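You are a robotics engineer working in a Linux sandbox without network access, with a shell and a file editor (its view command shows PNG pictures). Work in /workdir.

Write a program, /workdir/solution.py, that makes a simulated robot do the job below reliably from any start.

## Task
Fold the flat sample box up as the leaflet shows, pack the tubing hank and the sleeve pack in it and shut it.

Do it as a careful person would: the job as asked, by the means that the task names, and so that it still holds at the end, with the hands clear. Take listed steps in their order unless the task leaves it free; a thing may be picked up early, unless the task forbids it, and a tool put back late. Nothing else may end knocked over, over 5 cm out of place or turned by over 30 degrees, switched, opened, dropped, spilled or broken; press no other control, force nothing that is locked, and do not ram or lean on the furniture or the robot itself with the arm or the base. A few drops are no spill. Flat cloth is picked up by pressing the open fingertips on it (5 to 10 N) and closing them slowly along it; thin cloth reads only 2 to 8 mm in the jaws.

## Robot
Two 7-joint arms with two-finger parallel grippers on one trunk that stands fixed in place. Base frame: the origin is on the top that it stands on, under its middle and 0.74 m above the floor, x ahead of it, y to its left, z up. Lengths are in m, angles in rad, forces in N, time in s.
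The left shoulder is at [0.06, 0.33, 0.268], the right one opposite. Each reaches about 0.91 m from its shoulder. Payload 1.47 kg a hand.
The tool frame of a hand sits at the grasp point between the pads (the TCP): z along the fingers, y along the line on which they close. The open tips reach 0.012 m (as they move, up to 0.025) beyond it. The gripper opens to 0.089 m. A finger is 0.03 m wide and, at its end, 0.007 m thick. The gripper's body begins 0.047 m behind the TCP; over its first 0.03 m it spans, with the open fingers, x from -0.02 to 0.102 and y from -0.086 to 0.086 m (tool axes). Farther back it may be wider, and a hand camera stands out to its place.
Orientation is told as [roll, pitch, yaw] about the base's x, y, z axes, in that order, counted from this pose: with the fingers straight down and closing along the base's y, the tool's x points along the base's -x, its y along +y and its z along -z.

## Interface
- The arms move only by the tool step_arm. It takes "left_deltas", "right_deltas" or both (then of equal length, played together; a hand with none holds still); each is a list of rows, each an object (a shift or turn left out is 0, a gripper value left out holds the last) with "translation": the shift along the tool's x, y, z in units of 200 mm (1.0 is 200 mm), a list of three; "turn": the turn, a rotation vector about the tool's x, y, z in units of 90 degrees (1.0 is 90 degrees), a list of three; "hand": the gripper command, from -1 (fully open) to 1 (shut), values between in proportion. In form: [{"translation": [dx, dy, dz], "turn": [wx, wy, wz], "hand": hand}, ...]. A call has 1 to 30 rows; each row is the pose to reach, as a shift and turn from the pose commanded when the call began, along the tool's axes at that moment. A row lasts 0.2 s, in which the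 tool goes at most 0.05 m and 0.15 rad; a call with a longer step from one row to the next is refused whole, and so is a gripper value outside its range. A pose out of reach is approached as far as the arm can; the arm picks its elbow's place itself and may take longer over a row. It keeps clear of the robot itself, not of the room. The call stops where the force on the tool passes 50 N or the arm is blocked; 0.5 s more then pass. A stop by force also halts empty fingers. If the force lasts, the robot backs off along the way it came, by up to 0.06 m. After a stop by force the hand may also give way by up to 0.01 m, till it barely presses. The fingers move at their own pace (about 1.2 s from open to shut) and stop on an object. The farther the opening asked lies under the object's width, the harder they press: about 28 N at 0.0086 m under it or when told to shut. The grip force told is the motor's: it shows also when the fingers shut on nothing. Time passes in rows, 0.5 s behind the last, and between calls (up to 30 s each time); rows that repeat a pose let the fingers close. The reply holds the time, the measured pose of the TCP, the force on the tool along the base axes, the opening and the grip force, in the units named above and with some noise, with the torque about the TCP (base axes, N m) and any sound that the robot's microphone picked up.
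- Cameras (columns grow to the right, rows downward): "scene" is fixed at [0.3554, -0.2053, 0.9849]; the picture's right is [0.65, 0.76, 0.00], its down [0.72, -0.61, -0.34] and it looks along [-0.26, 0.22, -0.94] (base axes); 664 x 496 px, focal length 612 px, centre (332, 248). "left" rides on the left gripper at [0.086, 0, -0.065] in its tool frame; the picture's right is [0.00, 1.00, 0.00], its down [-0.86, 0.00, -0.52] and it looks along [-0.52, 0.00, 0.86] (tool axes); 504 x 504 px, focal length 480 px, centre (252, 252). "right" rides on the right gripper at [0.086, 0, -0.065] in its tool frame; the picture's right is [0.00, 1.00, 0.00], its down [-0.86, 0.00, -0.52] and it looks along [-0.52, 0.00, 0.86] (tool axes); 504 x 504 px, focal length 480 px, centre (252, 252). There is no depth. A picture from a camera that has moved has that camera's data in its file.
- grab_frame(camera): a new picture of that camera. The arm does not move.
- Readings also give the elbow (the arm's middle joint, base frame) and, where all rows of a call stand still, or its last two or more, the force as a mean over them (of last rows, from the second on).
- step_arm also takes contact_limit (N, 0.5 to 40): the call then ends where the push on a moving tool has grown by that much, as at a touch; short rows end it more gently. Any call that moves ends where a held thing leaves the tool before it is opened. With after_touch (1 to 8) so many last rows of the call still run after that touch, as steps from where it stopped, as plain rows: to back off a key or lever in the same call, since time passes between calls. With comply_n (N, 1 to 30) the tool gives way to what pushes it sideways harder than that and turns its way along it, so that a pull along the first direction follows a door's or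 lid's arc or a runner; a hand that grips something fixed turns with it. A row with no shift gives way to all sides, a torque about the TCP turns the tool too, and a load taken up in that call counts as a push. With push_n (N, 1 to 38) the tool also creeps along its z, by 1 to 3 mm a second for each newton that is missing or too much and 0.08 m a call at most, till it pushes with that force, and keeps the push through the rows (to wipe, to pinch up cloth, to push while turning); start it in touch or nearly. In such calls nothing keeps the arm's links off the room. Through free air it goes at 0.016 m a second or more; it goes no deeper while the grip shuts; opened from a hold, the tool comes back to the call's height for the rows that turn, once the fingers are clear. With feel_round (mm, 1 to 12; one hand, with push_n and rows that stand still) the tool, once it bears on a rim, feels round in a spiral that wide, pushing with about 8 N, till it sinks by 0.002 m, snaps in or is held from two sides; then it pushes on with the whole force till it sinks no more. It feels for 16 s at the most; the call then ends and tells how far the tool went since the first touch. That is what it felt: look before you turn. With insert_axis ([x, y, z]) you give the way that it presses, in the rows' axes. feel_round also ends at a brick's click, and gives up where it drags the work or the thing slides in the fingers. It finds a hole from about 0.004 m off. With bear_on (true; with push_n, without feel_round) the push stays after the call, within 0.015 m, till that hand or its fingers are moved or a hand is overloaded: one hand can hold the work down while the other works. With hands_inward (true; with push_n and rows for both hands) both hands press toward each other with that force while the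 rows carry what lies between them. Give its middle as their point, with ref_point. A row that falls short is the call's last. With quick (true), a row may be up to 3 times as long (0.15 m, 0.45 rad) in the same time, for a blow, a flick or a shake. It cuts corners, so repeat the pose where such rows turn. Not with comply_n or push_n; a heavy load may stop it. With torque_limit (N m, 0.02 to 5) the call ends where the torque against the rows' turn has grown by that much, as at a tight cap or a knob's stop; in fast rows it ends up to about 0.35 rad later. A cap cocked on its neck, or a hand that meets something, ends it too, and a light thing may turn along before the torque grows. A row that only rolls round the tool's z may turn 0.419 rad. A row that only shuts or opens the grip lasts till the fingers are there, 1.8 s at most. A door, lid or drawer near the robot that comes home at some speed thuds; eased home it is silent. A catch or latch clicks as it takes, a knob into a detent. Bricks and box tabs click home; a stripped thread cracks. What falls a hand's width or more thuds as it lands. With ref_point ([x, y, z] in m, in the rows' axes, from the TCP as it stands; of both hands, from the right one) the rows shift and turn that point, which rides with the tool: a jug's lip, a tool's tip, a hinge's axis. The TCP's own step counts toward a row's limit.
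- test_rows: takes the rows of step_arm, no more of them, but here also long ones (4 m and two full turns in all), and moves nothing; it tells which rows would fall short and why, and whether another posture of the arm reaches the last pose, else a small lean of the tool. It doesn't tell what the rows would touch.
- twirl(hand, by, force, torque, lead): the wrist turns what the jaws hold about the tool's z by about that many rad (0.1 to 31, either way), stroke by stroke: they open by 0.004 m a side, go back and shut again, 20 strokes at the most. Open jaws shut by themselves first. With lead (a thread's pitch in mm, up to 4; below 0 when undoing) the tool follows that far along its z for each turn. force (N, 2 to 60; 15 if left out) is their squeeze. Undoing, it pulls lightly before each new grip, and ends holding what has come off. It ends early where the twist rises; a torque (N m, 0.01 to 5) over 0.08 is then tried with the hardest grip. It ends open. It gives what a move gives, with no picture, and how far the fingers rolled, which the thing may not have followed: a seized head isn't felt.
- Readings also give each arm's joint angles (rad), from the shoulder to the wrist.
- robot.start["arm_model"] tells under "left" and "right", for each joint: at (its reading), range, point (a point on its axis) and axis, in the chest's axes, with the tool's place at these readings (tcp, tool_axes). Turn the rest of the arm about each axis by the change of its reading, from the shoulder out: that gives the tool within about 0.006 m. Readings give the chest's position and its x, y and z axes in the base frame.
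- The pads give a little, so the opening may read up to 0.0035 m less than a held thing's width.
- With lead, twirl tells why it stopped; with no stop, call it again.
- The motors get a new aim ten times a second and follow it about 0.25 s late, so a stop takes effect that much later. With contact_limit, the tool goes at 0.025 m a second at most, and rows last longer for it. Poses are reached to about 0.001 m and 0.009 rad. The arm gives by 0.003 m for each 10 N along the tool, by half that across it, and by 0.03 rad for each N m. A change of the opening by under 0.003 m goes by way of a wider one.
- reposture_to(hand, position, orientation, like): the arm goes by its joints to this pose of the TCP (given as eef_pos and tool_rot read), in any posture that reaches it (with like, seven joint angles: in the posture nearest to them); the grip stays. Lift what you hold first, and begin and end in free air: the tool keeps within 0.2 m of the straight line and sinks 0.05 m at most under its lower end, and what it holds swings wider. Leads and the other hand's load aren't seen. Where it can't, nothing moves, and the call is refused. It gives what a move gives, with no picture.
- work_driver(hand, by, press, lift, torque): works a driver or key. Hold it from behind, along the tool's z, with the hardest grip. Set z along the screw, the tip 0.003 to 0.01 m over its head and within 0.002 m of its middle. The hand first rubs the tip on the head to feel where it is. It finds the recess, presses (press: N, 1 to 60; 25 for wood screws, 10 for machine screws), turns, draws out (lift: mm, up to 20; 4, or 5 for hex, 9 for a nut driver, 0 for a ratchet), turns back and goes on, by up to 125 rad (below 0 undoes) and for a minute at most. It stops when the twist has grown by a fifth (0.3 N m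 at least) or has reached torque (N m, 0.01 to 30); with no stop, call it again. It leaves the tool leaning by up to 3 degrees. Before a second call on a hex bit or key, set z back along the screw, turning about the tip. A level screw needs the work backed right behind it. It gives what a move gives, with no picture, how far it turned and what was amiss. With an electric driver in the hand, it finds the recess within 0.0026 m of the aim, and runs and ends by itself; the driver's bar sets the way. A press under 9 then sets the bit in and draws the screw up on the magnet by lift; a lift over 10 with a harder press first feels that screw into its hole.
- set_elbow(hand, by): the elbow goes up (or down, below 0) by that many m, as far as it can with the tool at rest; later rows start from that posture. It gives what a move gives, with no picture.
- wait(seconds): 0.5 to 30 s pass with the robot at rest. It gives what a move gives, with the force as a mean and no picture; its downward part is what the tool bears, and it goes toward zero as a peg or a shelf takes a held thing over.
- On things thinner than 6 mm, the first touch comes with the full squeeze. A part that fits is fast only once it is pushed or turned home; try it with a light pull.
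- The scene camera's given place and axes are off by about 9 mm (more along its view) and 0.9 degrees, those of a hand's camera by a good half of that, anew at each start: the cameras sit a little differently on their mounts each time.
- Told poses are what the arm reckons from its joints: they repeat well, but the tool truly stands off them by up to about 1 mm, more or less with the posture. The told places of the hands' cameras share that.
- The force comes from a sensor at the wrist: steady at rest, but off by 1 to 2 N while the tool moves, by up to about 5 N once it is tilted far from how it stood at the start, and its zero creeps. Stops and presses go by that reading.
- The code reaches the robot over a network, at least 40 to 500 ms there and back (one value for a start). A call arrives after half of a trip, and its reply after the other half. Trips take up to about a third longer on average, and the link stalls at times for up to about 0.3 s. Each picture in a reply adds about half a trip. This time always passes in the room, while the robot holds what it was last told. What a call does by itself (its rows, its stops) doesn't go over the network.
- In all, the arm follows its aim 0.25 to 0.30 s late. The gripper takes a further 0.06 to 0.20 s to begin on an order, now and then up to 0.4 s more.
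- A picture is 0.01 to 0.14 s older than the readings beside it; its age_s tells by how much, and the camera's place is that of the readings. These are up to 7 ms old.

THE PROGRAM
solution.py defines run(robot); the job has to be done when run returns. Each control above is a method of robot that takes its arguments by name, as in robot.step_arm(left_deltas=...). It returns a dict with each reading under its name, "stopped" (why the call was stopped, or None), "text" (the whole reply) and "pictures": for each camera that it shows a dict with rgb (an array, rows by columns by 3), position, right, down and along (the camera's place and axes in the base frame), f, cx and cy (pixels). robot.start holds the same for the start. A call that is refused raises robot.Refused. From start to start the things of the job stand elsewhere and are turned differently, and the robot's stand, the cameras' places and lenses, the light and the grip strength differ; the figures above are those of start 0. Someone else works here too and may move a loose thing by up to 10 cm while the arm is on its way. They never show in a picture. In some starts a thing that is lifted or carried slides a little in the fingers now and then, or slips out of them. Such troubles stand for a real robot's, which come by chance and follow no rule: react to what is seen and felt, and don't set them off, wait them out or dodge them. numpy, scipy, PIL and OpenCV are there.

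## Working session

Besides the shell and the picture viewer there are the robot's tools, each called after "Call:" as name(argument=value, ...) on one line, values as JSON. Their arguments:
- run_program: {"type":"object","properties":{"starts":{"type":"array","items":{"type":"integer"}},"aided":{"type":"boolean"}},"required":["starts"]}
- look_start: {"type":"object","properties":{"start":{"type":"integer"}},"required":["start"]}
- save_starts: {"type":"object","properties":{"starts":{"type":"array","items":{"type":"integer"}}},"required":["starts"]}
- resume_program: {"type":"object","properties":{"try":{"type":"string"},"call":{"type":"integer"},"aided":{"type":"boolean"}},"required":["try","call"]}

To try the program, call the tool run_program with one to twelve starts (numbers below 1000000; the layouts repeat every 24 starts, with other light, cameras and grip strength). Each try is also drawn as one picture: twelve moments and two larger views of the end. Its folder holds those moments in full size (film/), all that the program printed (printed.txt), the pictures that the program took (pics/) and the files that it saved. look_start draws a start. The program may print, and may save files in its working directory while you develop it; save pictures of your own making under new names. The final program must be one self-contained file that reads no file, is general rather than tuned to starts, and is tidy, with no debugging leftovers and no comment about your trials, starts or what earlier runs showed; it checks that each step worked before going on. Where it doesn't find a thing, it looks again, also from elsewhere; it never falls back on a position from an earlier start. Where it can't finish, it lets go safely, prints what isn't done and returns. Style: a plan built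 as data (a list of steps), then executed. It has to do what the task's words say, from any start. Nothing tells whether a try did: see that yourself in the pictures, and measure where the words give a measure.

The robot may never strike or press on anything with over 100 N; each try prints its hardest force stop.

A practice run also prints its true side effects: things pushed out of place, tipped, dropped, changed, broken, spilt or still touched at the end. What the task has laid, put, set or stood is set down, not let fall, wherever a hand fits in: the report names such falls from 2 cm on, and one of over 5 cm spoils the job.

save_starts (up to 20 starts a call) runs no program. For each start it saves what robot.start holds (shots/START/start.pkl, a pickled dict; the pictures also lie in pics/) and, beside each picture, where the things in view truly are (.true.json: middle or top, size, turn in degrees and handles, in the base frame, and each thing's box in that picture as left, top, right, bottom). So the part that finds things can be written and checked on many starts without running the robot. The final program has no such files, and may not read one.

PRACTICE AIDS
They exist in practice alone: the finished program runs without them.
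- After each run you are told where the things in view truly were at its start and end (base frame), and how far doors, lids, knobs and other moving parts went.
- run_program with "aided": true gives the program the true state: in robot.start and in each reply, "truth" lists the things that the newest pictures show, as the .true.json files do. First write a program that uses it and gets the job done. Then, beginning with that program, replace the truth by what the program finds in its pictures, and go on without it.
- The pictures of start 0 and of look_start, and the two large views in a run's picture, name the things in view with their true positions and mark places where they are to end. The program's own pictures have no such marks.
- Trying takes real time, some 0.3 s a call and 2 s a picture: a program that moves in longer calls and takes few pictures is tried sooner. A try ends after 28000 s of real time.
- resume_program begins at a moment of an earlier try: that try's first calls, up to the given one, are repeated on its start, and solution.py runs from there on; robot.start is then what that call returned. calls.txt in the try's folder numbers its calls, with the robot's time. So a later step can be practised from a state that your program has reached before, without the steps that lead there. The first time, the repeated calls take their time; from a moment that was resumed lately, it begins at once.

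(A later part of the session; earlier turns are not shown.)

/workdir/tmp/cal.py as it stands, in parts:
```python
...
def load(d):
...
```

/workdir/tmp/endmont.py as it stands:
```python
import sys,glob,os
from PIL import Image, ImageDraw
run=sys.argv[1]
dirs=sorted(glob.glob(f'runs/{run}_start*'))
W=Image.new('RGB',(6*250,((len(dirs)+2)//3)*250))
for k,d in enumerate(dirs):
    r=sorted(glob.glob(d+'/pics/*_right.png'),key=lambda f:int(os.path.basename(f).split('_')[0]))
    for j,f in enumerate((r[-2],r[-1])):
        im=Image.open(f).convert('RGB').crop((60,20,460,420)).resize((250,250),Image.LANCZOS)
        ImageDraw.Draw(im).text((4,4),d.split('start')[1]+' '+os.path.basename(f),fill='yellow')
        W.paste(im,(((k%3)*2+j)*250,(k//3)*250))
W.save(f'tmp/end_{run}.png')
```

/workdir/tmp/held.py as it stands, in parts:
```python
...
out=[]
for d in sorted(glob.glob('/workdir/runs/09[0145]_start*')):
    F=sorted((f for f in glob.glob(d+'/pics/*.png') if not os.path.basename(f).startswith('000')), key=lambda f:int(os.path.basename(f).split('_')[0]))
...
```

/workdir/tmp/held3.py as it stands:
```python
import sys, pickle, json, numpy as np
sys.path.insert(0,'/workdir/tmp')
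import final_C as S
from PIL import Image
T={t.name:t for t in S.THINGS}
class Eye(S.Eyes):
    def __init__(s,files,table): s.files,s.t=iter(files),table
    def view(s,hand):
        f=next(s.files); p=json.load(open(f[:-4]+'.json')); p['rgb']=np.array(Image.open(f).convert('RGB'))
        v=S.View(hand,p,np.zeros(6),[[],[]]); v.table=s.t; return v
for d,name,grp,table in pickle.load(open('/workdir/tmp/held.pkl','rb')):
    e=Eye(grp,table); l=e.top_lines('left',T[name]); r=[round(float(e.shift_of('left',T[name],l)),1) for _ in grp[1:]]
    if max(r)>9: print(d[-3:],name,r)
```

Call:
run_program(starts=[156,157,158,159,160,161,162,163,164,165,166,167], aided=false)

```text
start 156: the program ran to its end; ended at 923 s after 459 calls; force stops 0; side effects: none; picture: runs/097_start156/film.png
truly, at the start (base frame, m): flat sample box middle [0.132, -0.105, 0.002], turned 96.0 degrees; tubing hank middle [0.223, -0.302, 0.009], turned 38.0 degrees; flat sample box inside top [0.13, -0.105, 0.003], turned 96.0 degrees; sleeve pack middle [0.119, 0.106, 0.013], turned 82.0 degrees; flat sample box inner wall middle [0.26, -0.09, 0.002], turned to 0.0 degrees (shut 90.0, open 0.0); flat sample box wall top middle [0.238, -0.093, 0.002], turned to -0.0 degrees (shut 90.0, open 0.0); flat sample box front wall middle [0.215, -0.095, 0.002], turned to -0.0 degrees (shut 90.0, open 0.0); flat sample box right front ear middle [0.205, 0.005, 0.002], turned to -0.0 degrees (shut 90.0, open 0.0); flat sample box left front ear middle [0.227, -0.195, 0.002], turned to -0.0 degrees (shut 90.0, open 0.0)
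truly, at the end (base frame, m): flat sample box middle [0.205, -0.059, 0.002], turned -1.0 degrees; flat sample box inside top [0.205, -0.057, 0.003], turned -1.0 degrees; flat sample box wall top middle [0.204, -0.12, 0.041], turned to 88.5 degrees (shut 90.0, open 0.0); flat sample box lid middle [0.205, -0.052, 0.04], turned to 93.3 degrees (shut 90.0, open 0.0); flat sample box right lid wing middle [0.281, -0.056, 0.026], turned to 92.6 degrees (shut 90.0, open 0.0); flat sample box lid flap middle [0.204, -0.112, 0.025], turned to 85.4 degrees (shut 90.0, open 0.0); flat sample box right side middle [0.286, -0.061, 0.021], turned to 91.9 degrees (shut 90.0, open 0.0); flat sample box inner wall middle [0.204, -0.116, 0.022], turned to 90.9 degrees (shut 90.0, open 0.0); flat sample box front wall middle [0.204, -0.123, 0.021], turned to 89.2 degrees (shut 90.0, open 0.0); flat sample box back wall middle [0.206, 0.006, 0.021], turned to 86.7 degrees (shut 90.0, open 0.0); flat sample box left lid wing middle [0.128, -0.053, 0.026], turned to 92.2 degrees (shut 90.0, open 0.0); flat sample box left side middle [0.123, -0.058, 0.021], turned to 90.2 degrees (shut 90.0, open 0.0); yellow probe sleeve middle [0.202, 0.399, 0.007], turned -90.0 degrees; blue probe sleeve middle [0.25, 0.426, 0.007], turned -90.0 degrees
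truly, parts that move: flat sample box inner wall turns from 90 (shut) to 0 (open) degrees: 0 at the start, 0 to 108.1 on the way, 90.9 at the end; flat sample box wall top turns from 90 (shut) to 0 (open) degrees: -0 at the start, -0 to 98.5 on the way, 88.5 at the end; flat sample box front wall turns from 90 (shut) to 0 (open) degrees: -0 at the start, -0 to 91 on the way, 89.2 at the end; flat sample box right front ear turns from 90 (shut) to 0 (open) degrees: -0 at the start, -72.6 to 141.3 on the way, 89.5 at the end; flat sample box left front ear turns from 90 (shut) to 0 (open) degrees: -0 at the start, -75.8 to 143.8 on the way, 89.5 at the end; flat sample box right side turns from 90 (shut) to 0 (open) degrees: 0 at the start, -0.1 to 158.6 on the way, 91.9 at the end; flat sample box left side turns from 90 (shut) to 0 (open) degrees: 0 at the start, 0 to 159.6 on the way, 90.2 at the end; flat sample box left back ear turns from 90 (shut) to 0 (open) degrees: 0 at the start, -75.7 to 116.6 on the way, 89.3 at the end
The box is folded, packed and shut.

start 157: the program ran to its end; ended at 1070 s after 480 calls; force stops 0; side effects: none; picture: runs/097_start157/film.png
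truly, at the start (base frame, m): flat sample box middle [0.25, -0.114, 0.002], turned 101.0 degrees; tubing hank middle [0.22, -0.376, 0.009], turned -145.0 degrees; flat sample box inside top [0.248, -0.114, 0.003], turned 101.0 degrees; sleeve pack middle [0.188, 0.091, 0.013], turned -36.0 degrees; flat sample box inner wall middle [0.377, -0.09, 0.002], turned to 0.0 degrees (shut 90.0, open 0.0); flat sample box wall top middle [0.355, -0.095, 0.002], turned to -0.0 degrees (shut 90.0, open 0.0); flat sample box front wall middle [0.332, -0.099, 0.002], turned to -0.0 degrees (shut 90.0, open 0.0); flat sample box left front ear middle [0.352, -0.198, 0.002], turned to -0.0 degrees (shut 90.0, open 0.0); flat sample box right front ear middle [0.315, 0.001, 0.002], turned to -0.0 degrees (shut 90.0, open 0.0); flat sample box left side middle [0.269, -0.214, 0.002], turned to 0.0 degrees (shut 90.0, open 0.0); flat sample box right side middle [0.232, -0.015, 0.002], turned to 0.0 degrees (shut 90.0, open 0.0); flat sample box back wall middle [0.168, -0.129, 0.002], turned to -0.0 degrees (shut 90.0, open 0.0); flat sample box left back ear middle [0.187, -0.228, 0.002], turned to 0.0 degrees (shut 90.0, open 0.0); flat sample box right back ear middle [0.15, -0.03, 0.002], turned to 0.0 degrees (shut 90.0, open 0.0); flat sample box lid middle [0.091, -0.144, 0.002], turned to -0.0 degrees (shut 90.0, open 0.0)
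truly, at the end (base frame, m): flat sample box middle [0.205, -0.058, 0.002], turned -1.0 degrees; flat sample box inside top [0.205, -0.056, 0.003], turned -1.0 degrees; flat sample box wall top middle [0.205, -0.119, 0.041], turned to 89.2 degrees (shut 90.0, open 0.0); flat sample box lid middle [0.206, -0.051, 0.041], turned to 92.6 degrees (shut 90.0, open 0.0); flat sample box lid flap middle [0.205, -0.111, 0.027], turned to 86.4 degrees (shut 90.0, open 0.0); flat sample box right lid wing middle [0.282, -0.055, 0.027], turned to 93.2 degrees (shut 90.0, open 0.0); flat sample box right side middle [0.286, -0.059, 0.021], turned to 92.0 degrees (shut 90.0, open 0.0); flat sample box inner wall middle [0.205, -0.115, 0.021], turned to 89.8 degrees (shut 90.0, open 0.0); flat sample box front wall middle [0.205, -0.122, 0.021], turned to 89.2 degrees (shut 90.0, open 0.0); flat sample box back wall middle [0.206, 0.007, 0.021], turned to 86.7 degrees (shut 90.0, open 0.0); flat sample box left lid wing middle [0.129, -0.052, 0.027], turned to 93.6 degrees (shut 90.0, open 0.0); flat sample box left side middle [0.124, -0.057, 0.021], turned to 90.2 degrees (shut 90.0, open 0.0); yellow probe sleeve middle [0.302, 0.399, 0.007], turned -90.0 degrees; green probe sleeve middle [0.206, 0.406, 0.007], turned -90.0 degrees; red probe sleeve middle [0.254, 0.434, 0.007], turned -90.0 degrees
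truly, parts that move: flat sample box inner wall turns from 90 (shut) to 0 (open) degrees: 0 at the start, -0.5 to 108.4 on the way, 89.8 at the end; flat sample box wall top turns from 90 (shut) to 0 (open) degrees: -0 at the start, -0.8 to 98.8 on the way, 89.2 at the end; flat sample box front wall turns from 90 (shut) to 0 (open) degrees: -0 at the start, -0 to 91.3 on the way, 89.2 at the end; flat sample box left front ear turns from 90 (shut) to 0 (open) degrees: -0 at the start, -74.3 to 143.7 on the way, 89.5 at the end; flat sample box right front ear turns from 90 (shut) to 0 (open) degrees: -0 at the start, -74.8 to 146.6 on the way, 89.5 at the end; flat sample box left side turns from 90 (shut) to 0 (open) degrees: 0 at the start, 0 to 159.1 on the way, 90.2 at the end; flat sample box right side turns from 90 (shut) to 0 (open) degrees: 0 at the start, -0.1 to 159.3 on the way, 92 at the end; flat sample box back wall turns from 90 (shut) to 0 (open) degrees: -0 at the start, -0.2 to 90.7 on the way, 86.7 at the end
roll_in: the inner wall did not go down
The box is folded, packed and shut.

start 158: the program ran to its end; ended at 1059 s after 530 calls; force stops 0; side effects: none; picture: runs/097_start158/film.png
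truly, at the start (base frame, m): flat sample box middle [0.18, -0.102, 0.002], turned 92.0 degrees; tubing hank middle [0.258, -0.326, 0.009], turned 61.0 degrees; flat sample box inside top [0.178, -0.103, 0.003], turned 92.0 degrees; sleeve pack middle [0.141, 0.218, 0.013], turned -170.0 degrees; flat sample box inner wall middle [0.309, -0.098, 0.002], turned to 0.0 degrees (shut 90.0, open 0.0); flat sample box wall top middle [0.286, -0.099, 0.002], turned to -0.0 degrees (shut 90.0, open 0.0); flat sample box right front ear middle [0.261, 0.001, 0.002], turned to -0.0 degrees (shut 90.0, open 0.0); flat sample box front wall middle [0.263, -0.1, 0.002], turned to -0.0 degrees (shut 90.0, open 0.0); flat sample box left front ear middle [0.268, -0.2, 0.002], turned to -0.0 degrees (shut 90.0, open 0.0); flat sample box left side middle [0.183, -0.204, 0.002], turned to 0.0 degrees (shut 90.0, open 0.0); flat sample box right side middle [0.176, -0.001, 0.002], turned to 0.0 degrees (shut 90.0, open 0.0)
truly, at the end (base frame, m): flat sample box middle [0.206, -0.061, 0.002], turned -1.0 degrees; flat sample box inside top [0.206, -0.059, 0.003], turned -1.0 degrees; flat sample box wall top middle [0.205, -0.122, 0.041], turned to 87.6 degrees (shut 90.0, open 0.0); flat sample box lid middle [0.206, -0.054, 0.041], turned to 92.5 degrees (shut 90.0, open 0.0); flat sample box right lid wing middle [0.282, -0.058, 0.027], turned to 92.7 degrees (shut 90.0, open 0.0); flat sample box lid flap middle [0.205, -0.114, 0.027], turned to 86.5 degrees (shut 90.0, open 0.0); flat sample box right side middle [0.286, -0.062, 0.021], turned to 91.8 degrees (shut 90.0, open 0.0); flat sample box inner wall middle [0.205, -0.118, 0.022], turned to 91.4 degrees (shut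 90.0, open 0.0); flat sample box front wall middle [0.204, -0.125, 0.021], turned to 89.2 degrees (shut 90.0, open 0.0); flat sample box back wall middle [0.207, 0.004, 0.021], turned to 86.7 degrees (shut 90.0, open 0.0); flat sample box left lid wing middle [0.129, -0.055, 0.027], turned to 92.4 degrees (shut 90.0, open 0.0); flat sample box left side middle [0.124, -0.06, 0.021], turned to 90.3 degrees (shut 90.0, open 0.0); yellow probe sleeve middle [0.252, 0.449, 0.007], turned -90.0 degrees
truly, parts that move: flat sample box inner wall turns from 90 (shut) to 0 (open) degrees: 0 at the start, -1.3 to 106.5 on the way, 91.4 at the end; flat sample box wall top turns from 90 (shut) to 0 (open) degrees: -0 at the start, -0 to 99 on the way, 87.6 at the end; flat sample box right front ear turns from 90 (shut) to 0 (open) degrees: -0 at the start, -74.8 to 148.3 on the way, 89.5 at the end; flat sample box front wall turns from 90 (shut) to 0 (open) degrees: -0 at the start, -0 to 91.5 on the way, 89.2 at the end; flat sample box left front ear turns from 90 (shut) to 0 (open) degrees: -0 at the start, -74.5 to 143.1 on the way, 89.5 at the end; flat sample box left side turns from 90 (shut) to 0 (open) degrees: 0 at the start, 0 to 159.2 on the way, 90.3 at the end; flat sample box right side turns from 90 (shut) to 0 (open) degrees: 0 at the start, -0.1 to 159.3 on the way, 91.8 at the end; flat sample box left back ear turns from 90 (shut) to 0 (open) degrees: 0 at the start, -74.5 to 117.1 on the way, 89.3 at the end
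put_aside: the sleeve pack slid in the fingers
fold: the finger slid off the edge
roll_in: the inner wall did not go down
The box is folded, packed and shut.

start 159: the program ran to its end; ended at 1011 s after 487 calls; force stops 0; side effects: none; picture: runs/097_start159/film.png
truly, at the start (base frame, m): flat sample box middle [0.168, -0.083, 0.002], turned 84.0 degrees; tubing hank middle [0.203, -0.314, 0.009], turned -82.0 degrees; flat sample box inside top [0.167, -0.082, 0.003], turned 84.0 degrees; sleeve pack middle [0.09, 0.188, 0.013], turned -140.0 degrees; flat sample box inner wall middle [0.297, -0.095, 0.002], turned to 0.0 degrees (shut 90.0, open 0.0); flat sample box wall top middle [0.275, -0.093, 0.002], turned to -0.0 degrees (shut 90.0, open 0.0); flat sample box right front ear middle [0.263, 0.01, 0.002], turned to -0.0 degrees (shut 90.0, open 0.0); flat sample box front wall middle [0.252, -0.091, 0.002], turned to -0.0 degrees (shut 90.0, open 0.0); flat sample box left front ear middle [0.243, -0.191, 0.002], turned to -0.0 degrees (shut 90.0, open 0.0); flat sample box right side middle [0.178, 0.018, 0.002], turned to 0.0 degrees (shut 90.0, open 0.0)
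truly, at the end (base frame, m): flat sample box middle [0.208, -0.058, 0.002], turned -2.0 degrees; flat sample box inside top [0.208, -0.056, 0.003], turned -2.0 degrees; flat sample box wall top middle [0.206, -0.119, 0.041], turned to 88.2 degrees (shut 90.0, open 0.0); flat sample box lid middle [0.208, -0.05, 0.04], turned to 93.9 degrees (shut 90.0, open 0.0); flat sample box right lid wing middle [0.285, -0.056, 0.025], turned to 92.5 degrees (shut 90.0, open 0.0); flat sample box lid flap middle [0.206, -0.11, 0.024], turned to 85.3 degrees (shut 90.0, open 0.0); flat sample box right side middle [0.289, -0.061, 0.021], turned to 92.0 degrees (shut 90.0, open 0.0); flat sample box inner wall middle [0.206, -0.115, 0.022], turned to 90.8 degrees (shut 90.0, open 0.0); flat sample box front wall middle [0.206, -0.122, 0.021], turned to 89.2 degrees (shut 90.0, open 0.0); flat sample box back wall middle [0.211, 0.008, 0.021], turned to 86.8 degrees (shut 90.0, open 0.0); flat sample box left lid wing middle [0.132, -0.05, 0.025], turned to 92.2 degrees (shut 90.0, open 0.0); flat sample box left side middle [0.127, -0.054, 0.021], turned to 90.3 degrees (shut 90.0, open 0.0); yellow probe sleeve middle [0.252, 0.399, 0.007], turned -90.0 degrees; green probe sleeve middle [0.156, 0.406, 0.007], turned -90.0 degrees; red probe sleeve middle [0.204, 0.434, 0.007], turned -90.0 degrees
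truly, parts that move: flat sample box inner wall turns from 90 (shut) to 0 (open) degrees: 0 at the start, -0.9 to 107.9 on the way, 90.8 at the end; flat sample box wall top turns from 90 (shut) to 0 (open) degrees: -0 at the start, -0 to 99 on the way, 88.2 at the end; flat sample box right front ear turns from 90 (shut) to 0 (open) degrees: -0 at the start, -75.4 to 146 on the way, 89.5 at the end; flat sample box front wall turns from 90 (shut) to 0 (open) degrees: -0 at the start, -0 to 91 on the way, 89.2 at the end; flat sample box left front ear turns from 90 (shut) to 0 (open) degrees: -0 at the start, -73.9 to 146.8 on the way, 89.5 at the end; flat sample box right side turns from 90 (shut) to 0 (open) degrees: 0 at the start, -0.1 to 159.4 on the way, 92 at the end; flat sample box right back ear turns from 90 (shut) to 0 (open) degrees: 0 at the start, -75.3 to 116.4 on the way, 89.4 at the end; flat sample box left side turns from 90 (shut) to 0 (open) degrees: 0 at the start, 0 to 159 on the way, 90.3 at the end
fold: the finger slid off the edge
roll_in: the inner wall did not go down
The box is folded, packed and shut.

start 160: the program ran to its end; ended at 1183 s after 503 calls; force stops 0; side effects: none; picture: runs/097_start160/film.png
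truly, at the start (base frame, m): flat sample box middle [0.22, -0.092, 0.002], turned 75.0 degrees; tubing hank middle [0.225, -0.339, 0.009], turned 159.0 degrees; flat sample box inside top [0.219, -0.091, 0.003], turned 75.0 degrees; sleeve pack middle [0.143, 0.097, 0.013], turned 112.0 degrees; flat sample box right front ear middle [0.328, -0.016, 0.002], turned to -0.0 degrees (shut 90.0, open 0.0); flat sample box inner wall middle [0.345, -0.125, 0.002], turned to 0.0 degrees (shut 90.0, open 0.0); flat sample box wall top middle [0.323, -0.119, 0.002], turned to -0.0 degrees (shut 90.0, open 0.0); flat sample box front wall middle [0.301, -0.113, 0.002], turned to -0.0 degrees (shut 90.0, open 0.0); flat sample box right side middle [0.246, 0.006, 0.002], turned to 0.0 degrees (shut 90.0, open 0.0); flat sample box left front ear middle [0.277, -0.211, 0.002], turned to -0.0 degrees (shut 90.0, open 0.0); flat sample box left side middle [0.195, -0.19, 0.002], turned to 0.0 degrees (shut 90.0, open 0.0); flat sample box right back ear middle [0.166, 0.027, 0.002], turned to 0.0 degrees (shut 90.0, open 0.0); flat sample box back wall middle [0.139, -0.071, 0.002], turned to -0.0 degrees (shut 90.0, open 0.0); flat sample box left back ear middle [0.114, -0.168, 0.002], turned to 0.0 degrees (shut 90.0, open 0.0); flat sample box right lid wing middle [0.084, 0.038, 0.002], turned to 0.0 degrees (shut 90.0, open 0.0); flat sample box lid middle [0.063, -0.051, 0.002], turned to -0.0 degrees (shut 90.0, open 0.0)
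truly, at the end (base frame, m): flat sample box middle [0.203, -0.057, 0.002], turned 0.0 degrees; flat sample box inside top [0.203, -0.055, 0.003], turned 0.0 degrees; flat sample box wall top middle [0.203, -0.118, 0.041], turned to 89.4 degrees (shut 90.0, open 0.0); flat sample box lid middle [0.203, -0.05, 0.042], turned to 91.8 degrees (shut 90.0, open 0.0); flat sample box lid flap middle [0.203, -0.11, 0.029], turned to 86.8 degrees (shut 90.0, open 0.0); flat sample box right lid wing middle [0.279, -0.053, 0.028], turned to 93.6 degrees (shut 90.0, open 0.0); flat sample box right side middle [0.284, -0.057, 0.021], turned to 92.0 degrees (shut 90.0, open 0.0); flat sample box front wall middle [0.203, -0.121, 0.021], turned to 89.2 degrees (shut 90.0, open 0.0); flat sample box inner wall middle [0.203, -0.114, 0.021], turned to 89.9 degrees (shut 90.0, open 0.0); flat sample box back wall middle [0.204, 0.008, 0.021], turned to 86.6 degrees (shut 90.0, open 0.0); flat sample box left lid wing middle [0.127, -0.052, 0.028], turned to 92.6 degrees (shut 90.0, open 0.0); flat sample box left side middle [0.122, -0.057, 0.021], turned to 90.2 degrees (shut 90.0, open 0.0); green probe sleeve middle [0.206, 0.406, 0.007], turned -90.0 degrees; red probe sleeve middle [0.254, 0.434, 0.007], turned -90.0 degrees
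truly, parts that move: flat sample box right front ear turns from 90 (shut) to 0 (open) degrees: -0 at the start, -72.4 to 145.9 on the way, 89.5 at the end; flat sample box inner wall turns from 90 (shut) to 0 (open) degrees: 0 at the start, -0.9 to 108.7 on the way, 89.9 at the end; flat sample box wall top turns from 90 (shut) to 0 (open) degrees: -0 at the start, -0 to 98.3 on the way, 89.4 at the end; flat sample box front wall turns from 90 (shut) to 0 (open) degrees: -0 at the start, -0 to 91.1 on the way, 89.2 at the end; flat sample box right side turns from 90 (shut) to 0 (open) degrees: 0 at the start, 0 to 158.5 on the way, 92 at the end; flat sample box left front ear turns from 90 (shut) to 0 (open) degrees: -0 at the start, -75.6 to 143.9 on the way, 89.5 at the end; flat sample box left side turns from 90 (shut) to 0 (open) degrees: 0 at the start, 0 to 159.5 on the way, 90.2 at the end; flat sample box right back ear turns from 90 (shut) to 0 (open) degrees: 0 at the start, -72.4 to 115.7 on the way, 89.4 at the end
put_aside: the fingers did not get the sleeve pack
fold: the finger slid off the edge
The box is folded, packed and shut.

start 161: the program ran to its end; ended at 1101 s after 560 calls; force stops 0; side effects: none; picture: runs/097_start161/film.png
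truly, at the start (base frame, m): flat sample box middle [0.126, 0.09, 0.002], turned -87.0 degrees; flat sample box inside top [0.128, 0.09, 0.003], turned -87.0 degrees; sleeve pack middle [0.039, -0.151, 0.013], turned 166.0 degrees; leaflet middle [0.514, 0.07, 0.133], turned -84.0 degrees; flat sample box lid flap middle [0.362, 0.101, 0.002], turned to 0.0 degrees (shut 90.0, open 0.0); flat sample box right lid wing middle [0.295, 0.007, 0.002], turned to 0.0 degrees (shut 90.0, open 0.0); flat sample box lid middle [0.288, 0.098, 0.002], turned to -0.0 degrees (shut 90.0, open 0.0); flat sample box right back ear middle [0.214, -0.007, 0.002], turned to 0.0 degrees (shut 90.0, open 0.0); flat sample box left lid wing middle [0.286, 0.189, 0.002], turned to 0.0 degrees (shut 90.0, open 0.0); flat sample box back wall middle [0.21, 0.094, 0.002], turned to -0.0 degrees (shut 90.0, open 0.0); flat sample box left back ear middle [0.204, 0.194, 0.002], turned to 0.0 degrees (shut 90.0, open 0.0); flat sample box right side middle [0.131, -0.011, 0.002], turned to 0.0 degrees (shut 90.0, open 0.0)
truly, at the end (base frame, m): flat sample box middle [0.207, -0.057, 0.002], turned -1.0 degrees; flat sample box inside top [0.207, -0.056, 0.003], turned -1.0 degrees; flat sample box wall top middle [0.206, -0.118, 0.041], turned to 86.1 degrees (shut 90.0, open 0.0); flat sample box lid middle [0.207, -0.05, 0.04], turned to 93.8 degrees (shut 90.0, open 0.0); flat sample box right lid wing middle [0.283, -0.054, 0.026], turned to 90.9 degrees (shut 90.0, open 0.0); flat sample box lid flap middle [0.206, -0.11, 0.024], turned to 85.3 degrees (shut 90.0, open 0.0); flat sample box inner wall middle [0.206, -0.115, 0.022], turned to 92.9 degrees (shut 90.0, open 0.0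); flat sample box front wall middle [0.205, -0.122, 0.021], turned to 89.2 degrees (shut 90.0, open 0.0); flat sample box right side middle [0.287, -0.059, 0.021], turned to 91.9 degrees (shut 90.0, open 0.0); flat sample box back wall middle [0.208, 0.008, 0.021], turned to 86.8 degrees (shut 90.0, open 0.0); flat sample box left lid wing middle [0.13, -0.051, 0.026], turned to 92.0 degrees (shut 90.0, open 0.0); flat sample box left side middle [0.125, -0.056, 0.021], turned to 90.3 degrees (shut 90.0, open 0.0); leaflet middle [0.514, 0.07, 0.133], turned -84.0 degrees
truly, parts that move: flat sample box lid flap turns from 90 (shut) to 0 (open) degrees: 0 at the start, 0 to 114 on the way, 85.3 at the end; flat sample box right lid wing turns from 90 (shut) to 0 (open) degrees: 0 at the start, 0 to 169.8 on the way, 90.9 at the end; flat sample box lid turns from 90 (shut) to 0 (open) degrees: -0 at the start, -0.1 to 93.8 on the way, 93.8 at the end; flat sample box right back ear turns from 90 (shut) to 0 (open) degrees: 0 at the start, -73.5 to 115.8 on the way, 89.4 at the end; flat sample box left lid wing turns from 90 (shut) to 0 (open) degrees: 0 at the start, -0.1 to 171.1 on the way, 92 at the end; flat sample box back wall turns from 90 (shut) to 0 (open) degrees: -0 at the start, -0.2 to 90.7 on the way, 86.8 at the end; flat sample box left back ear turns from 90 (shut) to 0 (open) degrees: 0 at the start, -74.5 to 117.7 on the way, 89.3 at the end; flat sample box right side turns from 90 (shut) to 0 (open) degrees: 0 at the start, -0.1 to 158.9 on the way, 91.9 at the end
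put_aside: the sleeve pack slid in the fingers
The box is folded, packed and shut.

start 162: the program ran to its end; ended at 1089 s after 534 calls; force stops 0; side effects: none; picture: runs/097_start162/film.png
truly, at the start (base frame, m): flat sample box middle [0.15, 0.052, 0.002], turned -95.0 degrees; tubing hank middle [0.245, 0.287, 0.009], turned 144.0 degrees; flat sample box inside top [0.151, 0.052, 0.003], turned -95.0 degrees; sleeve pack middle [0.313, -0.115, 0.013], turned -118.0 degrees; leaflet middle [0.509, 0.149, 0.133], turned -85.0 degrees; flat sample box lid flap middle [0.385, 0.029, 0.002], turned to 0.0 degrees (shut 90.0, open 0.0); flat sample box right lid wing middle [0.305, -0.055, 0.002], turned to 0.0 degrees (shut 90.0, open 0.0); flat sample box lid middle [0.311, 0.036, 0.002], turned to -0.0 degrees (shut 90.0, open 0.0); flat sample box left lid wing middle [0.322, 0.127, 0.002], turned to 0.0 degrees (shut 90.0, open 0.0); flat sample box right back ear middle [0.223, -0.056, 0.002], turned to 0.0 degrees (shut 90.0, open 0.0); flat sample box back wall middle [0.233, 0.044, 0.002], turned to -0.0 degrees (shut 90.0, open 0.0); flat sample box left back ear middle [0.242, 0.144, 0.002], turned to 0.0 degrees (shut 90.0, open 0.0); flat sample box right side middle [0.14, -0.049, 0.002], turned to 0.0 degrees (shut 90.0, open 0.0); flat sample box left side middle [0.159, 0.153, 0.002], turned to 0.0 degrees (shut 90.0, open 0.0)
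truly, at the end (base frame, m): flat sample box middle [0.208, -0.059, 0.002], turned -1.0 degrees; flat sample box inside top [0.208, -0.057, 0.003], turned -1.0 degrees; flat sample box wall top middle [0.207, -0.12, 0.041], turned to 88.5 degrees (shut 90.0, open 0.0); flat sample box lid middle [0.208, -0.052, 0.04], turned to 94.0 degrees (shut 90.0, open 0.0); flat sample box right lid wing middle [0.284, -0.055, 0.025], turned to 91.6 degrees (shut 90.0, open 0.0); flat sample box lid flap middle [0.207, -0.111, 0.024], turned to 85.1 degrees (shut 90.0, open 0.0); flat sample box inner wall middle [0.207, -0.116, 0.022], turned to 90.6 degrees (shut 90.0, open 0.0); flat sample box front wall middle [0.207, -0.123, 0.021], turned to 89.2 degrees (shut 90.0, open 0.0); flat sample box right side middle [0.288, -0.059, 0.021], turned to 92.0 degrees (shut 90.0, open 0.0); flat sample box back wall middle [0.208, 0.007, 0.021], turned to 86.8 degrees (shut 90.0, open 0.0); leaflet middle [0.509, 0.149, 0.133], turned -85.0 degrees; flat sample box left lid wing middle [0.131, -0.053, 0.025], turned to 91.7 degrees (shut 90.0, open 0.0); flat sample box left side middle [0.126, -0.058, 0.021], turned to 90.2 degrees (shut 90.0, open 0.0)
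truly, parts that move: flat sample box lid flap turns from 90 (shut) to 0 (open) degrees: 0 at the start, 0 to 110.9 on the way, 85.1 at the end; flat sample box right lid wing turns from 90 (shut) to 0 (open) degrees: 0 at the start, -0.1 to 170.4 on the way, 91.6 at the end; flat sample box lid turns from 90 (shut) to 0 (open) degrees: -0 at the start, -0.1 to 94.1 on the way, 94 at the end; flat sample box left lid wing turns from 90 (shut) to 0 (open) degrees: 0 at the start, 0 to 169.8 on the way, 91.7 at the end; flat sample box right back ear turns from 90 (shut) to 0 (open) degrees: 0 at the start, -75.9 to 114.4 on the way, 89.4 at the end; flat sample box back wall turns from 90 (shut) to 0 (open) degrees: -0 at the start, -0.2 to 90.7 on the way, 86.8 at the end; flat sample box left back ear turns from 90 (shut) to 0 (open) degrees: 0 at the start, -73.8 to 115.2 on the way, 89.3 at the end; flat sample box right side turns from 90 (shut) to 0 (open) degrees: 0 at the start, -0.1 to 159.6 on the way, 92 at the end
fold: the finger slid off the edge
The box is folded, packed and shut.

start 163: the program ran to its end; ended at 1105 s after 531 calls; force stops 0; side effects: none; picture: runs/097_start163/film.png
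truly, at the start (base frame, m): flat sample box middle [0.158, -0.088, 0.002], turned 74.0 degrees; tubing hank middle [0.196, -0.346, 0.009], turned 57.0 degrees; flat sample box inside top [0.157, -0.088, 0.003], turned 74.0 degrees; sleeve pack middle [0.162, 0.245, 0.013], turned -126.0 degrees; flat sample box right front ear middle [0.268, -0.015, 0.002], turned to -0.0 degrees (shut 90.0, open 0.0); flat sample box inner wall middle [0.282, -0.124, 0.002], turned to 0.0 degrees (shut 90.0, open 0.0); flat sample box wall top middle [0.261, -0.118, 0.002], turned to -0.0 degrees (shut 90.0, open 0.0); flat sample box left front ear middle [0.212, -0.209, 0.002], turned to -0.0 degrees (shut 90.0, open 0.0); flat sample box front wall middle [0.239, -0.112, 0.002], turned to -0.0 degrees (shut 90.0, open 0.0); flat sample box right side middle [0.186, 0.009, 0.002], turned to 0.0 degrees (shut 90.0, open 0.0); flat sample box left side middle [0.13, -0.186, 0.002], turned to 0.0 degrees (shut 90.0, open 0.0)
truly, at the end (base frame, m): flat sample box middle [0.204, -0.059, 0.002], turned -1.0 degrees; flat sample box inside top [0.204, -0.057, 0.003], turned -1.0 degrees; flat sample box wall top middle [0.204, -0.12, 0.041], turned to 90.1 degrees (shut 90.0, open 0.0); flat sample box lid middle [0.204, -0.052, 0.041], turned to 92.9 degrees (shut 90.0, open 0.0); flat sample box right lid wing middle [0.281, -0.055, 0.027], turned to 91.5 degrees (shut 90.0, open 0.0); flat sample box lid flap middle [0.204, -0.112, 0.026], turned to 86.2 degrees (shut 90.0, open 0.0); flat sample box right side middle [0.285, -0.06, 0.021], turned to 92.0 degrees (shut 90.0, open 0.0); flat sample box front wall middle [0.204, -0.123, 0.021], turned to 89.2 degrees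 (shut 90.0, open 0.0); flat sample box inner wall middle [0.204, -0.116, 0.021], turned to 88.9 degrees (shut 90.0, open 0.0); flat sample box back wall middle [0.205, 0.006, 0.021], turned to 86.7 degrees (shut 90.0, open 0.0); flat sample box left lid wing middle [0.128, -0.053, 0.027], turned to 93.6 degrees (shut 90.0, open 0.0); flat sample box left side middle [0.123, -0.058, 0.021], turned to 90.3 degrees (shut 90.0, open 0.0); yellow probe sleeve middle [0.252, 0.449, 0.007], turned -90.0 degrees
truly, parts that move: flat sample box right front ear turns from 90 (shut) to 0 (open) degrees: -0 at the start, -74.3 to 144.9 on the way, 89.5 at the end; flat sample box inner wall turns from 90 (shut) to 0 (open) degrees: 0 at the start, -1.4 to 108.1 on the way, 88.9 at the end; flat sample box wall top turns from 90 (shut) to 0 (open) degrees: -0 at the start, -0 to 98.9 on the way, 90.1 at the end; flat sample box left front ear turns from 90 (shut) to 0 (open) degrees: -0 at the start, -75.1 to 144.2 on the way, 89.5 at the end; flat sample box front wall turns from 90 (shut) to 0 (open) degrees: -0 at the start, -0 to 91 on the way, 89.2 at the end; flat sample box right side turns from 90 (shut) to 0 (open) degrees: 0 at the start, 0 to 159.1 on the way, 92 at the end; flat sample box left side turns from 90 (shut) to 0 (open) degrees: 0 at the start, 0 to 159.4 on the way, 90.3 at the end; flat sample box right back ear turns from 90 (shut) to 0 (open) degrees: 0 at the start, -74.2 to 117 on the way, 89.4 at the end
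fold: the finger slid off the edge
fold: the finger slid off the edge
roll_in: the inner wall did not go down
The box is folded, packed and shut.

start 164: the program ran to its end; ended at 1070 s after 525 calls; force stops 0; side effects: none; picture: runs/097_start164/film.png
truly, at the start (base frame, m): flat sample box middle [0.262, -0.065, 0.002], turned 73.0 degrees; tubing hank middle [0.229, -0.285, 0.009], turned 44.0 degrees; flat sample box inside top [0.26, -0.065, 0.003], turned 73.0 degrees; sleeve pack middle [0.313, 0.204, 0.013], turned 161.0 degrees; flat sample box right front ear middle [0.372, 0.006, 0.002], turned to -0.0 degrees (shut 90.0, open 0.0); flat sample box inner wall middle [0.385, -0.103, 0.002], turned to 0.0 degrees (shut 90.0, open 0.0); flat sample box wall top middle [0.364, -0.097, 0.002], turned to -0.0 degrees (shut 90.0, open 0.0); flat sample box left front ear middle [0.313, -0.187, 0.002], turned to -0.0 degrees (shut 90.0, open 0.0); flat sample box front wall middle [0.342, -0.09, 0.002], turned to -0.0 degrees (shut 90.0, open 0.0); flat sample box left side middle [0.232, -0.162, 0.002], turned to 0.0 degrees (shut 90.0, open 0.0); flat sample box back wall middle [0.181, -0.041, 0.002], turned to -0.0 degrees (shut 90.0, open 0.0); flat sample box left back ear middle [0.153, -0.138, 0.002], turned to 0.0 degrees (shut 90.0, open 0.0); flat sample box right lid wing middle [0.13, 0.07, 0.002], turned to 0.0 degrees (shut 90.0, open 0.0); flat sample box lid middle [0.106, -0.018, 0.002], turned to -0.0 degrees (shut 90.0, open 0.0)
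truly, at the end (base frame, m): flat sample box middle [0.207, -0.057, 0.002], turned -1.0 degrees; flat sample box inside top [0.207, -0.055, 0.003], turned -1.0 degrees; flat sample box wall top middle [0.206, -0.118, 0.041], turned to 89.1 degrees (shut 90.0, open 0.0); flat sample box lid middle [0.207, -0.05, 0.041], turned to 93.2 degrees (shut 90.0, open 0.0); flat sample box lid flap middle [0.206, -0.11, 0.025], turned to 85.3 degrees (shut 90.0, open 0.0); flat sample box right lid wing middle [0.283, -0.054, 0.026], turned to 92.2 degrees (shut 90.0, open 0.0); flat sample box inner wall middle [0.206, -0.114, 0.021], turned to 90.5 degrees (shut 90.0, open 0.0); flat sample box front wall middle [0.206, -0.121, 0.021], turned to 89.2 degrees (shut 90.0, open 0.0); flat sample box right side middle [0.288, -0.058, 0.021], turned to 91.8 degrees (shut 90.0, open 0.0); flat sample box back wall middle [0.208, 0.008, 0.021], turned to 86.7 degrees (shut 90.0, open 0.0); flat sample box left lid wing middle [0.13, -0.051, 0.026], turned to 91.7 degrees (shut 90.0, open 0.0); flat sample box left side middle [0.125, -0.055, 0.021], turned to 90.1 degrees (shut 90.0, open 0.0); yellow probe sleeve middle [0.302, 0.449, 0.007], turned -90.0 degrees; green probe sleeve middle [0.206, 0.456, 0.007], turned -90.0 degrees
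truly, parts that move: flat sample box right front ear turns from 90 (shut) to 0 (open) degrees: -0 at the start, -73.5 to 148.6 on the way, 89.5 at the end; flat sample box inner wall turns from 90 (shut) to 0 (open) degrees: 0 at the start, -1 to 109.1 on the way, 90.5 at the end; flat sample box wall top turns from 90 (shut) to 0 (open) degrees: -0 at the start, -0 to 98.6 on the way, 89.1 at the end; flat sample box left front ear turns from 90 (shut) to 0 (open) degrees: -0 at the start, -75 to 131.6 on the way, 89.5 at the end; flat sample box front wall turns from 90 (shut) to 0 (open) degrees: -0 at the start, -0 to 91.3 on the way, 89.2 at the end; flat sample box left side turns from 90 (shut) to 0 (open) degrees: 0 at the start, 0 to 159.3 on the way, 90.1 at the end; flat sample box back wall turns from 90 (shut) to 0 (open) degrees: -0 at the start, -0.2 to 90.7 on the way, 86.7 at the end; flat sample box left back ear turns from 90 (shut) to 0 (open) degrees: 0 at the start, -75 to 117 on the way, 89.3 at the end
put_aside: the sleeve pack slid in the fingers
fold: the finger slid off the edge
fold: the finger slid off the edge
The box is folded, packed and shut.

start 165: the program ran to its end; ended at 1132 s after 499 calls; force stops 0; side effects: none; picture: runs/097_start165/film.png
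truly, at the start (base frame, m): flat sample box middle [0.257, -0.103, 0.002], turned 107.0 degrees; tubing hank middle [0.224, -0.319, 0.009], turned 74.0 degrees; flat sample box inner wall middle [0.38, -0.065, 0.002], turned to 0.0 degrees (shut 90.0, open 0.0); flat sample box wall top middle [0.358, -0.072, 0.002], turned to -0.0 degrees (shut 90.0, open 0.0); flat sample box front wall middle [0.337, -0.079, 0.002], turned to -0.0 degrees (shut 90.0, open 0.0); flat sample box right front ear middle [0.308, 0.018, 0.002], turned to -0.0 degrees (shut 90.0, open 0.0); flat sample box left front ear middle [0.367, -0.175, 0.002], turned to -0.0 degrees (shut 90.0, open 0.0); flat sample box left side middle [0.286, -0.2, 0.002], turned to 0.0 degrees (shut 90.0, open 0.0); flat sample box back wall middle [0.176, -0.128, 0.002], turned to -0.0 degrees (shut 90.0, open 0.0); flat sample box left back ear middle [0.207, -0.224, 0.002], turned to 0.0 degrees (shut 90.0, open 0.0)
truly, at the end (base frame, m): flat sample box middle [0.207, -0.058, 0.002], turned 0.0 degrees; flat sample box inside top [0.207, -0.056, 0.003], turned 0.0 degrees; flat sample box wall top middle [0.206, -0.119, 0.041], turned to 88.9 degrees (shut 90.0, open 0.0); flat sample box lid middle [0.207, -0.051, 0.04], turned to 93.3 degrees (shut 90.0, open 0.0); flat sample box right lid wing middle [0.283, -0.054, 0.026], turned to 94.3 degrees (shut 90.0, open 0.0); flat sample box lid flap middle [0.206, -0.111, 0.025], turned to 85.7 degrees (shut 90.0, open 0.0); flat sample box inner wall middle [0.206, -0.115, 0.021], turned to 90.3 degrees (shut 90.0, open 0.0); flat sample box front wall middle [0.206, -0.123, 0.021], turned to 89.2 degrees (shut 90.0, open 0.0); flat sample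 box right side middle [0.288, -0.059, 0.021], turned to 91.9 degrees (shut 90.0, open 0.0); flat sample box back wall middle [0.207, 0.007, 0.021], turned to 86.8 degrees (shut 90.0, open 0.0); flat sample box left lid wing middle [0.131, -0.053, 0.026], turned to 94.9 degrees (shut 90.0, open 0.0); flat sample box left side middle [0.125, -0.058, 0.021], turned to 90.2 degrees (shut 90.0, open 0.0); yellow probe sleeve middle [0.302, 0.399, 0.007], turned -90.0 degrees; green probe sleeve middle [0.206, 0.406, 0.007], turned -90.0 degrees; red probe sleeve middle [0.254, 0.434, 0.007], turned -90.0 degrees; blue probe sleeve middle [0.35, 0.426, 0.007], turned -90.0 degrees
truly, parts that move: flat sample box inner wall turns from 90 (shut) to 0 (open) degrees: 0 at the start, -0.9 to 107.1 on the way, 90.3 at the end; flat sample box wall top turns from 90 (shut) to 0 (open) degrees: -0 at the start, -0 to 98.7 on the way, 88.9 at the end; flat sample box front wall turns from 90 (shut) to 0 (open) degrees: -0 at the start, -0 to 90.9 on the way, 89.2 at the end; flat sample box right front ear turns from 90 (shut) to 0 (open) degrees: -0 at the start, -75 to 144.5 on the way, 89.5 at the end; flat sample box left front ear turns from 90 (shut) to 0 (open) degrees: -0 at the start, -74.6 to 141.3 on the way, 89.5 at the end; flat sample box left side turns from 90 (shut) to 0 (open) degrees: 0 at the start, 0 to 159.2 on the way, 90.2 at the end; flat sample box back wall turns from 90 (shut) to 0 (open) degrees: -0 at the start, -0.2 to 90.7 on the way, 86.8 at the end; flat sample box left back ear turns from 90 (shut) to 0 (open) degrees: 0 at the start, -74.5 to 116.9 on the way, 89.3 at the end
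fold: the finger slid off the edge
The box is folded, packed and shut.

start 166: the program ran to its end; ended at 1134 s after 489 calls; force stops 0; side effects: none; picture: runs/097_start166/film.png
truly, at the start (base frame, m): flat sample box middle [0.197, -0.075, 0.002], turned 112.0 degrees; tubing hank middle [0.193, -0.325, 0.009], turned 28.0 degrees; flat sample box inside top [0.196, -0.076, 0.003], turned 112.0 degrees; sleeve pack middle [0.093, 0.141, 0.013], turned -77.0 degrees; flat sample box inner wall middle [0.317, -0.027, 0.002], turned to 0.0 degrees (shut 90.0, open 0.0); flat sample box wall top middle [0.296, -0.035, 0.002], turned to -0.0 degrees (shut 90.0, open 0.0); flat sample box left front ear middle [0.314, -0.137, 0.002], turned to -0.0 degrees (shut 90.0, open 0.0); flat sample box front wall middle [0.275, -0.044, 0.002], turned to -0.0 degrees (shut 90.0, open 0.0); flat sample box right front ear middle [0.238, 0.05, 0.002], turned to -0.0 degrees (shut 90.0, open 0.0); flat sample box left side middle [0.235, -0.169, 0.002], turned to 0.0 degrees (shut 90.0, open 0.0); flat sample box right side middle [0.159, 0.019, 0.002], turned to 0.0 degrees (shut 90.0, open 0.0); flat sample box left back ear middle [0.158, -0.2, 0.002], turned to 0.0 degrees (shut 90.0, open 0.0); flat sample box back wall middle [0.12, -0.106, 0.002], turned to -0.0 degrees (shut 90.0, open 0.0); flat sample box right back ear middle [0.082, -0.013, 0.002], turned to 0.0 degrees (shut 90.0, open 0.0)
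truly, at the end (base frame, m): flat sample box middle [0.207, -0.06, 0.002], turned 0.0 degrees; flat sample box inside top [0.207, -0.058, 0.003], turned 0.0 degrees; flat sample box wall top middle [0.207, -0.121, 0.041], turned to 87.8 degrees (shut 90.0, open 0.0); flat sample box lid middle [0.207, -0.052, 0.041], turned to 92.9 degrees (shut 90.0, open 0.0); flat sample box lid flap middle [0.207, -0.112, 0.026], turned to 86.2 degrees (shut 90.0, open 0.0); flat sample box right lid wing middle [0.283, -0.056, 0.027], turned to 94.2 degrees (shut 90.0, open 0.0); flat sample box inner wall middle [0.207, -0.117, 0.022], turned to 91.3 degrees (shut 90.0, open 0.0); flat sample box front wall middle [0.207, -0.124, 0.021], turned to 89.2 degrees (shut 90.0, open 0.0); flat sample box right side middle [0.288, -0.06, 0.021], turned to 92.0 degrees (shut 90.0, open 0.0); flat sample box back wall middle [0.207, 0.006, 0.021], turned to 86.7 degrees (shut 90.0, open 0.0); flat sample box left lid wing middle [0.131, -0.055, 0.027], turned to 94.7 degrees (shut 90.0, open 0.0); flat sample box left side middle [0.126, -0.059, 0.021], turned to 90.2 degrees (shut 90.0, open 0.0); green probe sleeve middle [0.206, 0.406, 0.007], turned -90.0 degrees; red probe sleeve middle [0.254, 0.434, 0.007], turned -90.0 degrees
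truly, parts that move: flat sample box inner wall turns from 90 (shut) to 0 (open) degrees: 0 at the start, -1.4 to 109 on the way, 91.3 at the end; flat sample box wall top turns from 90 (shut) to 0 (open) degrees: -0 at the start, -0 to 98.6 on the way, 87.8 at the end; flat sample box left front ear turns from 90 (shut) to 0 (open) degrees: -0 at the start, -75.4 to 144.9 on the way, 89.5 at the end; flat sample box front wall turns from 90 (shut) to 0 (open) degrees: -0 at the start, -0.1 to 91.2 on the way, 89.2 at the end; flat sample box right front ear turns from 90 (shut) to 0 (open) degrees: -0 at the start, -73.7 to 139.2 on the way, 89.5 at the end; flat sample box left side turns from 90 (shut) to 0 (open) degrees: 0 at the start, 0 to 159.5 on the way, 90.2 at the end; flat sample box right side turns from 90 (shut) to 0 (open) degrees: 0 at the start, -0.1 to 158.9 on the way, 92 at the end; flat sample box left back ear turns from 90 (shut) to 0 (open) degrees: 0 at the start, -75.4 to 115.2 on the way, 89.3 at the end
fold: the finger slid off the edge
The box is folded, packed and shut.

start 167: the program ran to its end; ended at 1053 s after 482 calls; force stops 0; side effects: none; picture: runs/097_start167/film.png
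truly, at the start (base frame, m): flat sample box middle [0.197, -0.023, 0.002], turned 109.0 degrees; tubing hank middle [0.205, -0.285, 0.009], turned -137.0 degrees; flat sample box inside top [0.195, -0.024, 0.003], turned 109.0 degrees; sleeve pack middle [0.238, 0.175, 0.013], turned 49.0 degrees; flat sample box inner wall middle [0.319, 0.018, 0.002], turned to 0.0 degrees (shut 90.0, open 0.0); flat sample box wall top middle [0.298, 0.011, 0.002], turned to -0.0 degrees (shut 90.0, open 0.0); flat sample box front wall middle [0.276, 0.003, 0.002], turned to -0.0 degrees (shut 90.0, open 0.0); flat sample box right front ear middle [0.245, 0.099, 0.002], turned to -0.0 degrees (shut 90.0, open 0.0); flat sample box left front ear middle [0.309, -0.092, 0.002], turned to -0.0 degrees (shut 90.0, open 0.0); flat sample box left side middle [0.229, -0.119, 0.002], turned to 0.0 degrees (shut 90.0, open 0.0); flat sample box right side middle [0.164, 0.073, 0.002], turned to 0.0 degrees (shut 90.0, open 0.0); flat sample box left back ear middle [0.15, -0.145, 0.002], turned to 0.0 degrees (shut 90.0, open 0.0); flat sample box back wall middle [0.117, -0.05, 0.002], turned to -0.0 degrees (shut 90.0, open 0.0); flat sample box right back ear middle [0.086, 0.046, 0.002], turned to 0.0 degrees (shut 90.0, open 0.0)
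truly, at the end (base frame, m): flat sample box middle [0.205, -0.057, 0.002], turned -1.0 degrees; flat sample box inside top [0.205, -0.056, 0.003], turned -1.0 degrees; flat sample box wall top middle [0.204, -0.118, 0.041], turned to 87.6 degrees (shut 90.0, open 0.0); flat sample box lid middle [0.205, -0.05, 0.041], turned to 93.1 degrees (shut 90.0, open 0.0); flat sample box right lid wing middle [0.281, -0.054, 0.026], turned to 93.5 degrees (shut 90.0, open 0.0); flat sample box lid flap middle [0.204, -0.11, 0.026], turned to 86.1 degrees (shut 90.0, open 0.0); flat sample box right side middle [0.286, -0.058, 0.021], turned to 92.0 degrees (shut 90.0, open 0.0); flat sample box inner wall middle [0.204, -0.115, 0.022], turned to 91.4 degrees (shut 90.0, open 0.0); flat sample box front wall middle [0.204, -0.122, 0.021], turned to 89.2 degrees (shut 90.0, open 0.0); flat sample box back wall middle [0.206, 0.008, 0.021], turned to 86.7 degrees (shut 90.0, open 0.0); flat sample box left lid wing middle [0.129, -0.052, 0.026], turned to 93.5 degrees (shut 90.0, open 0.0); flat sample box left side middle [0.124, -0.056, 0.021], turned to 90.3 degrees (shut 90.0, open 0.0); yellow probe sleeve middle [0.252, 0.449, 0.007], turned -90.0 degrees
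truly, parts that move: flat sample box inner wall turns from 90 (shut) to 0 (open) degrees: 0 at the start, -0.9 to 109.1 on the way, 91.4 at the end; flat sample box wall top turns from 90 (shut) to 0 (open) degrees: -0 at the start, -0 to 99 on the way, 87.6 at the end; flat sample box front wall turns from 90 (shut) to 0 (open) degrees: -0 at the start, -0 to 91.4 on the way, 89.2 at the end; flat sample box right front ear turns from 90 (shut) to 0 (open) degrees: -0 at the start, -73.8 to 135.9 on the way, 89.5 at the end; flat sample box left front ear turns from 90 (shut) to 0 (open) degrees: -0 at the start, -74.2 to 146 on the way, 89.5 at the end; flat sample box left side turns from 90 (shut) to 0 (open) degrees: 0 at the start, 0 to 159.1 on the way, 90.3 at the end; flat sample box right side turns from 90 (shut) to 0 (open) degrees: 0 at the start, -0.1 to 159 on the way, 92 at the end; flat sample box left back ear turns from 90 (shut) to 0 (open) degrees: 0 at the start, -74.2 to 116.1 on the way, 89.3 at the end
roll_in: the inner wall did not go down
The box is folded, packed and shut.
```

```bash
cd /workdir
python3 tmp/endmont.py 097; sed -i 's#runs/09\[0145\]_start\*#runs/097_start*#' tmp/held.py; python3 tmp/held.py; python3 tmp/held3.py; python3 - <<'E'
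import pickle
from PIL import Image, ImageDraw
H=pickle.load(open('/workdir/tmp/held.pkl','rb')); W=200
rows=[next(h for h in H if h[0].endswith(n)) for n in ('158','161','164')]
im=Image.new('RGB',(W*3,W*3))
for r,h in enumerate(rows):
    for c,f in enumerate(h[2]):
        p=Image.open(f).convert('RGB').resize((W,W)); ImageDraw.Draw(p).text((3,3),h[0][-3:]+' '+f[-13:],fill=(255,255,0)); im.paste(p,(c*W,r*W))
im.save('/workdir/tmp/slip097.png')
E
```

```text
39 36
156 tubing hank [1.0, 12.6]
157 sleeve pack [9.3, 2.0]
158 sleeve pack [27.0]
161 sleeve pack [113.0]
163 tubing hank [22.0, 23.0]
164 sleeve pack [42.0]
164 tubing hank [3.3, 18.0]
```

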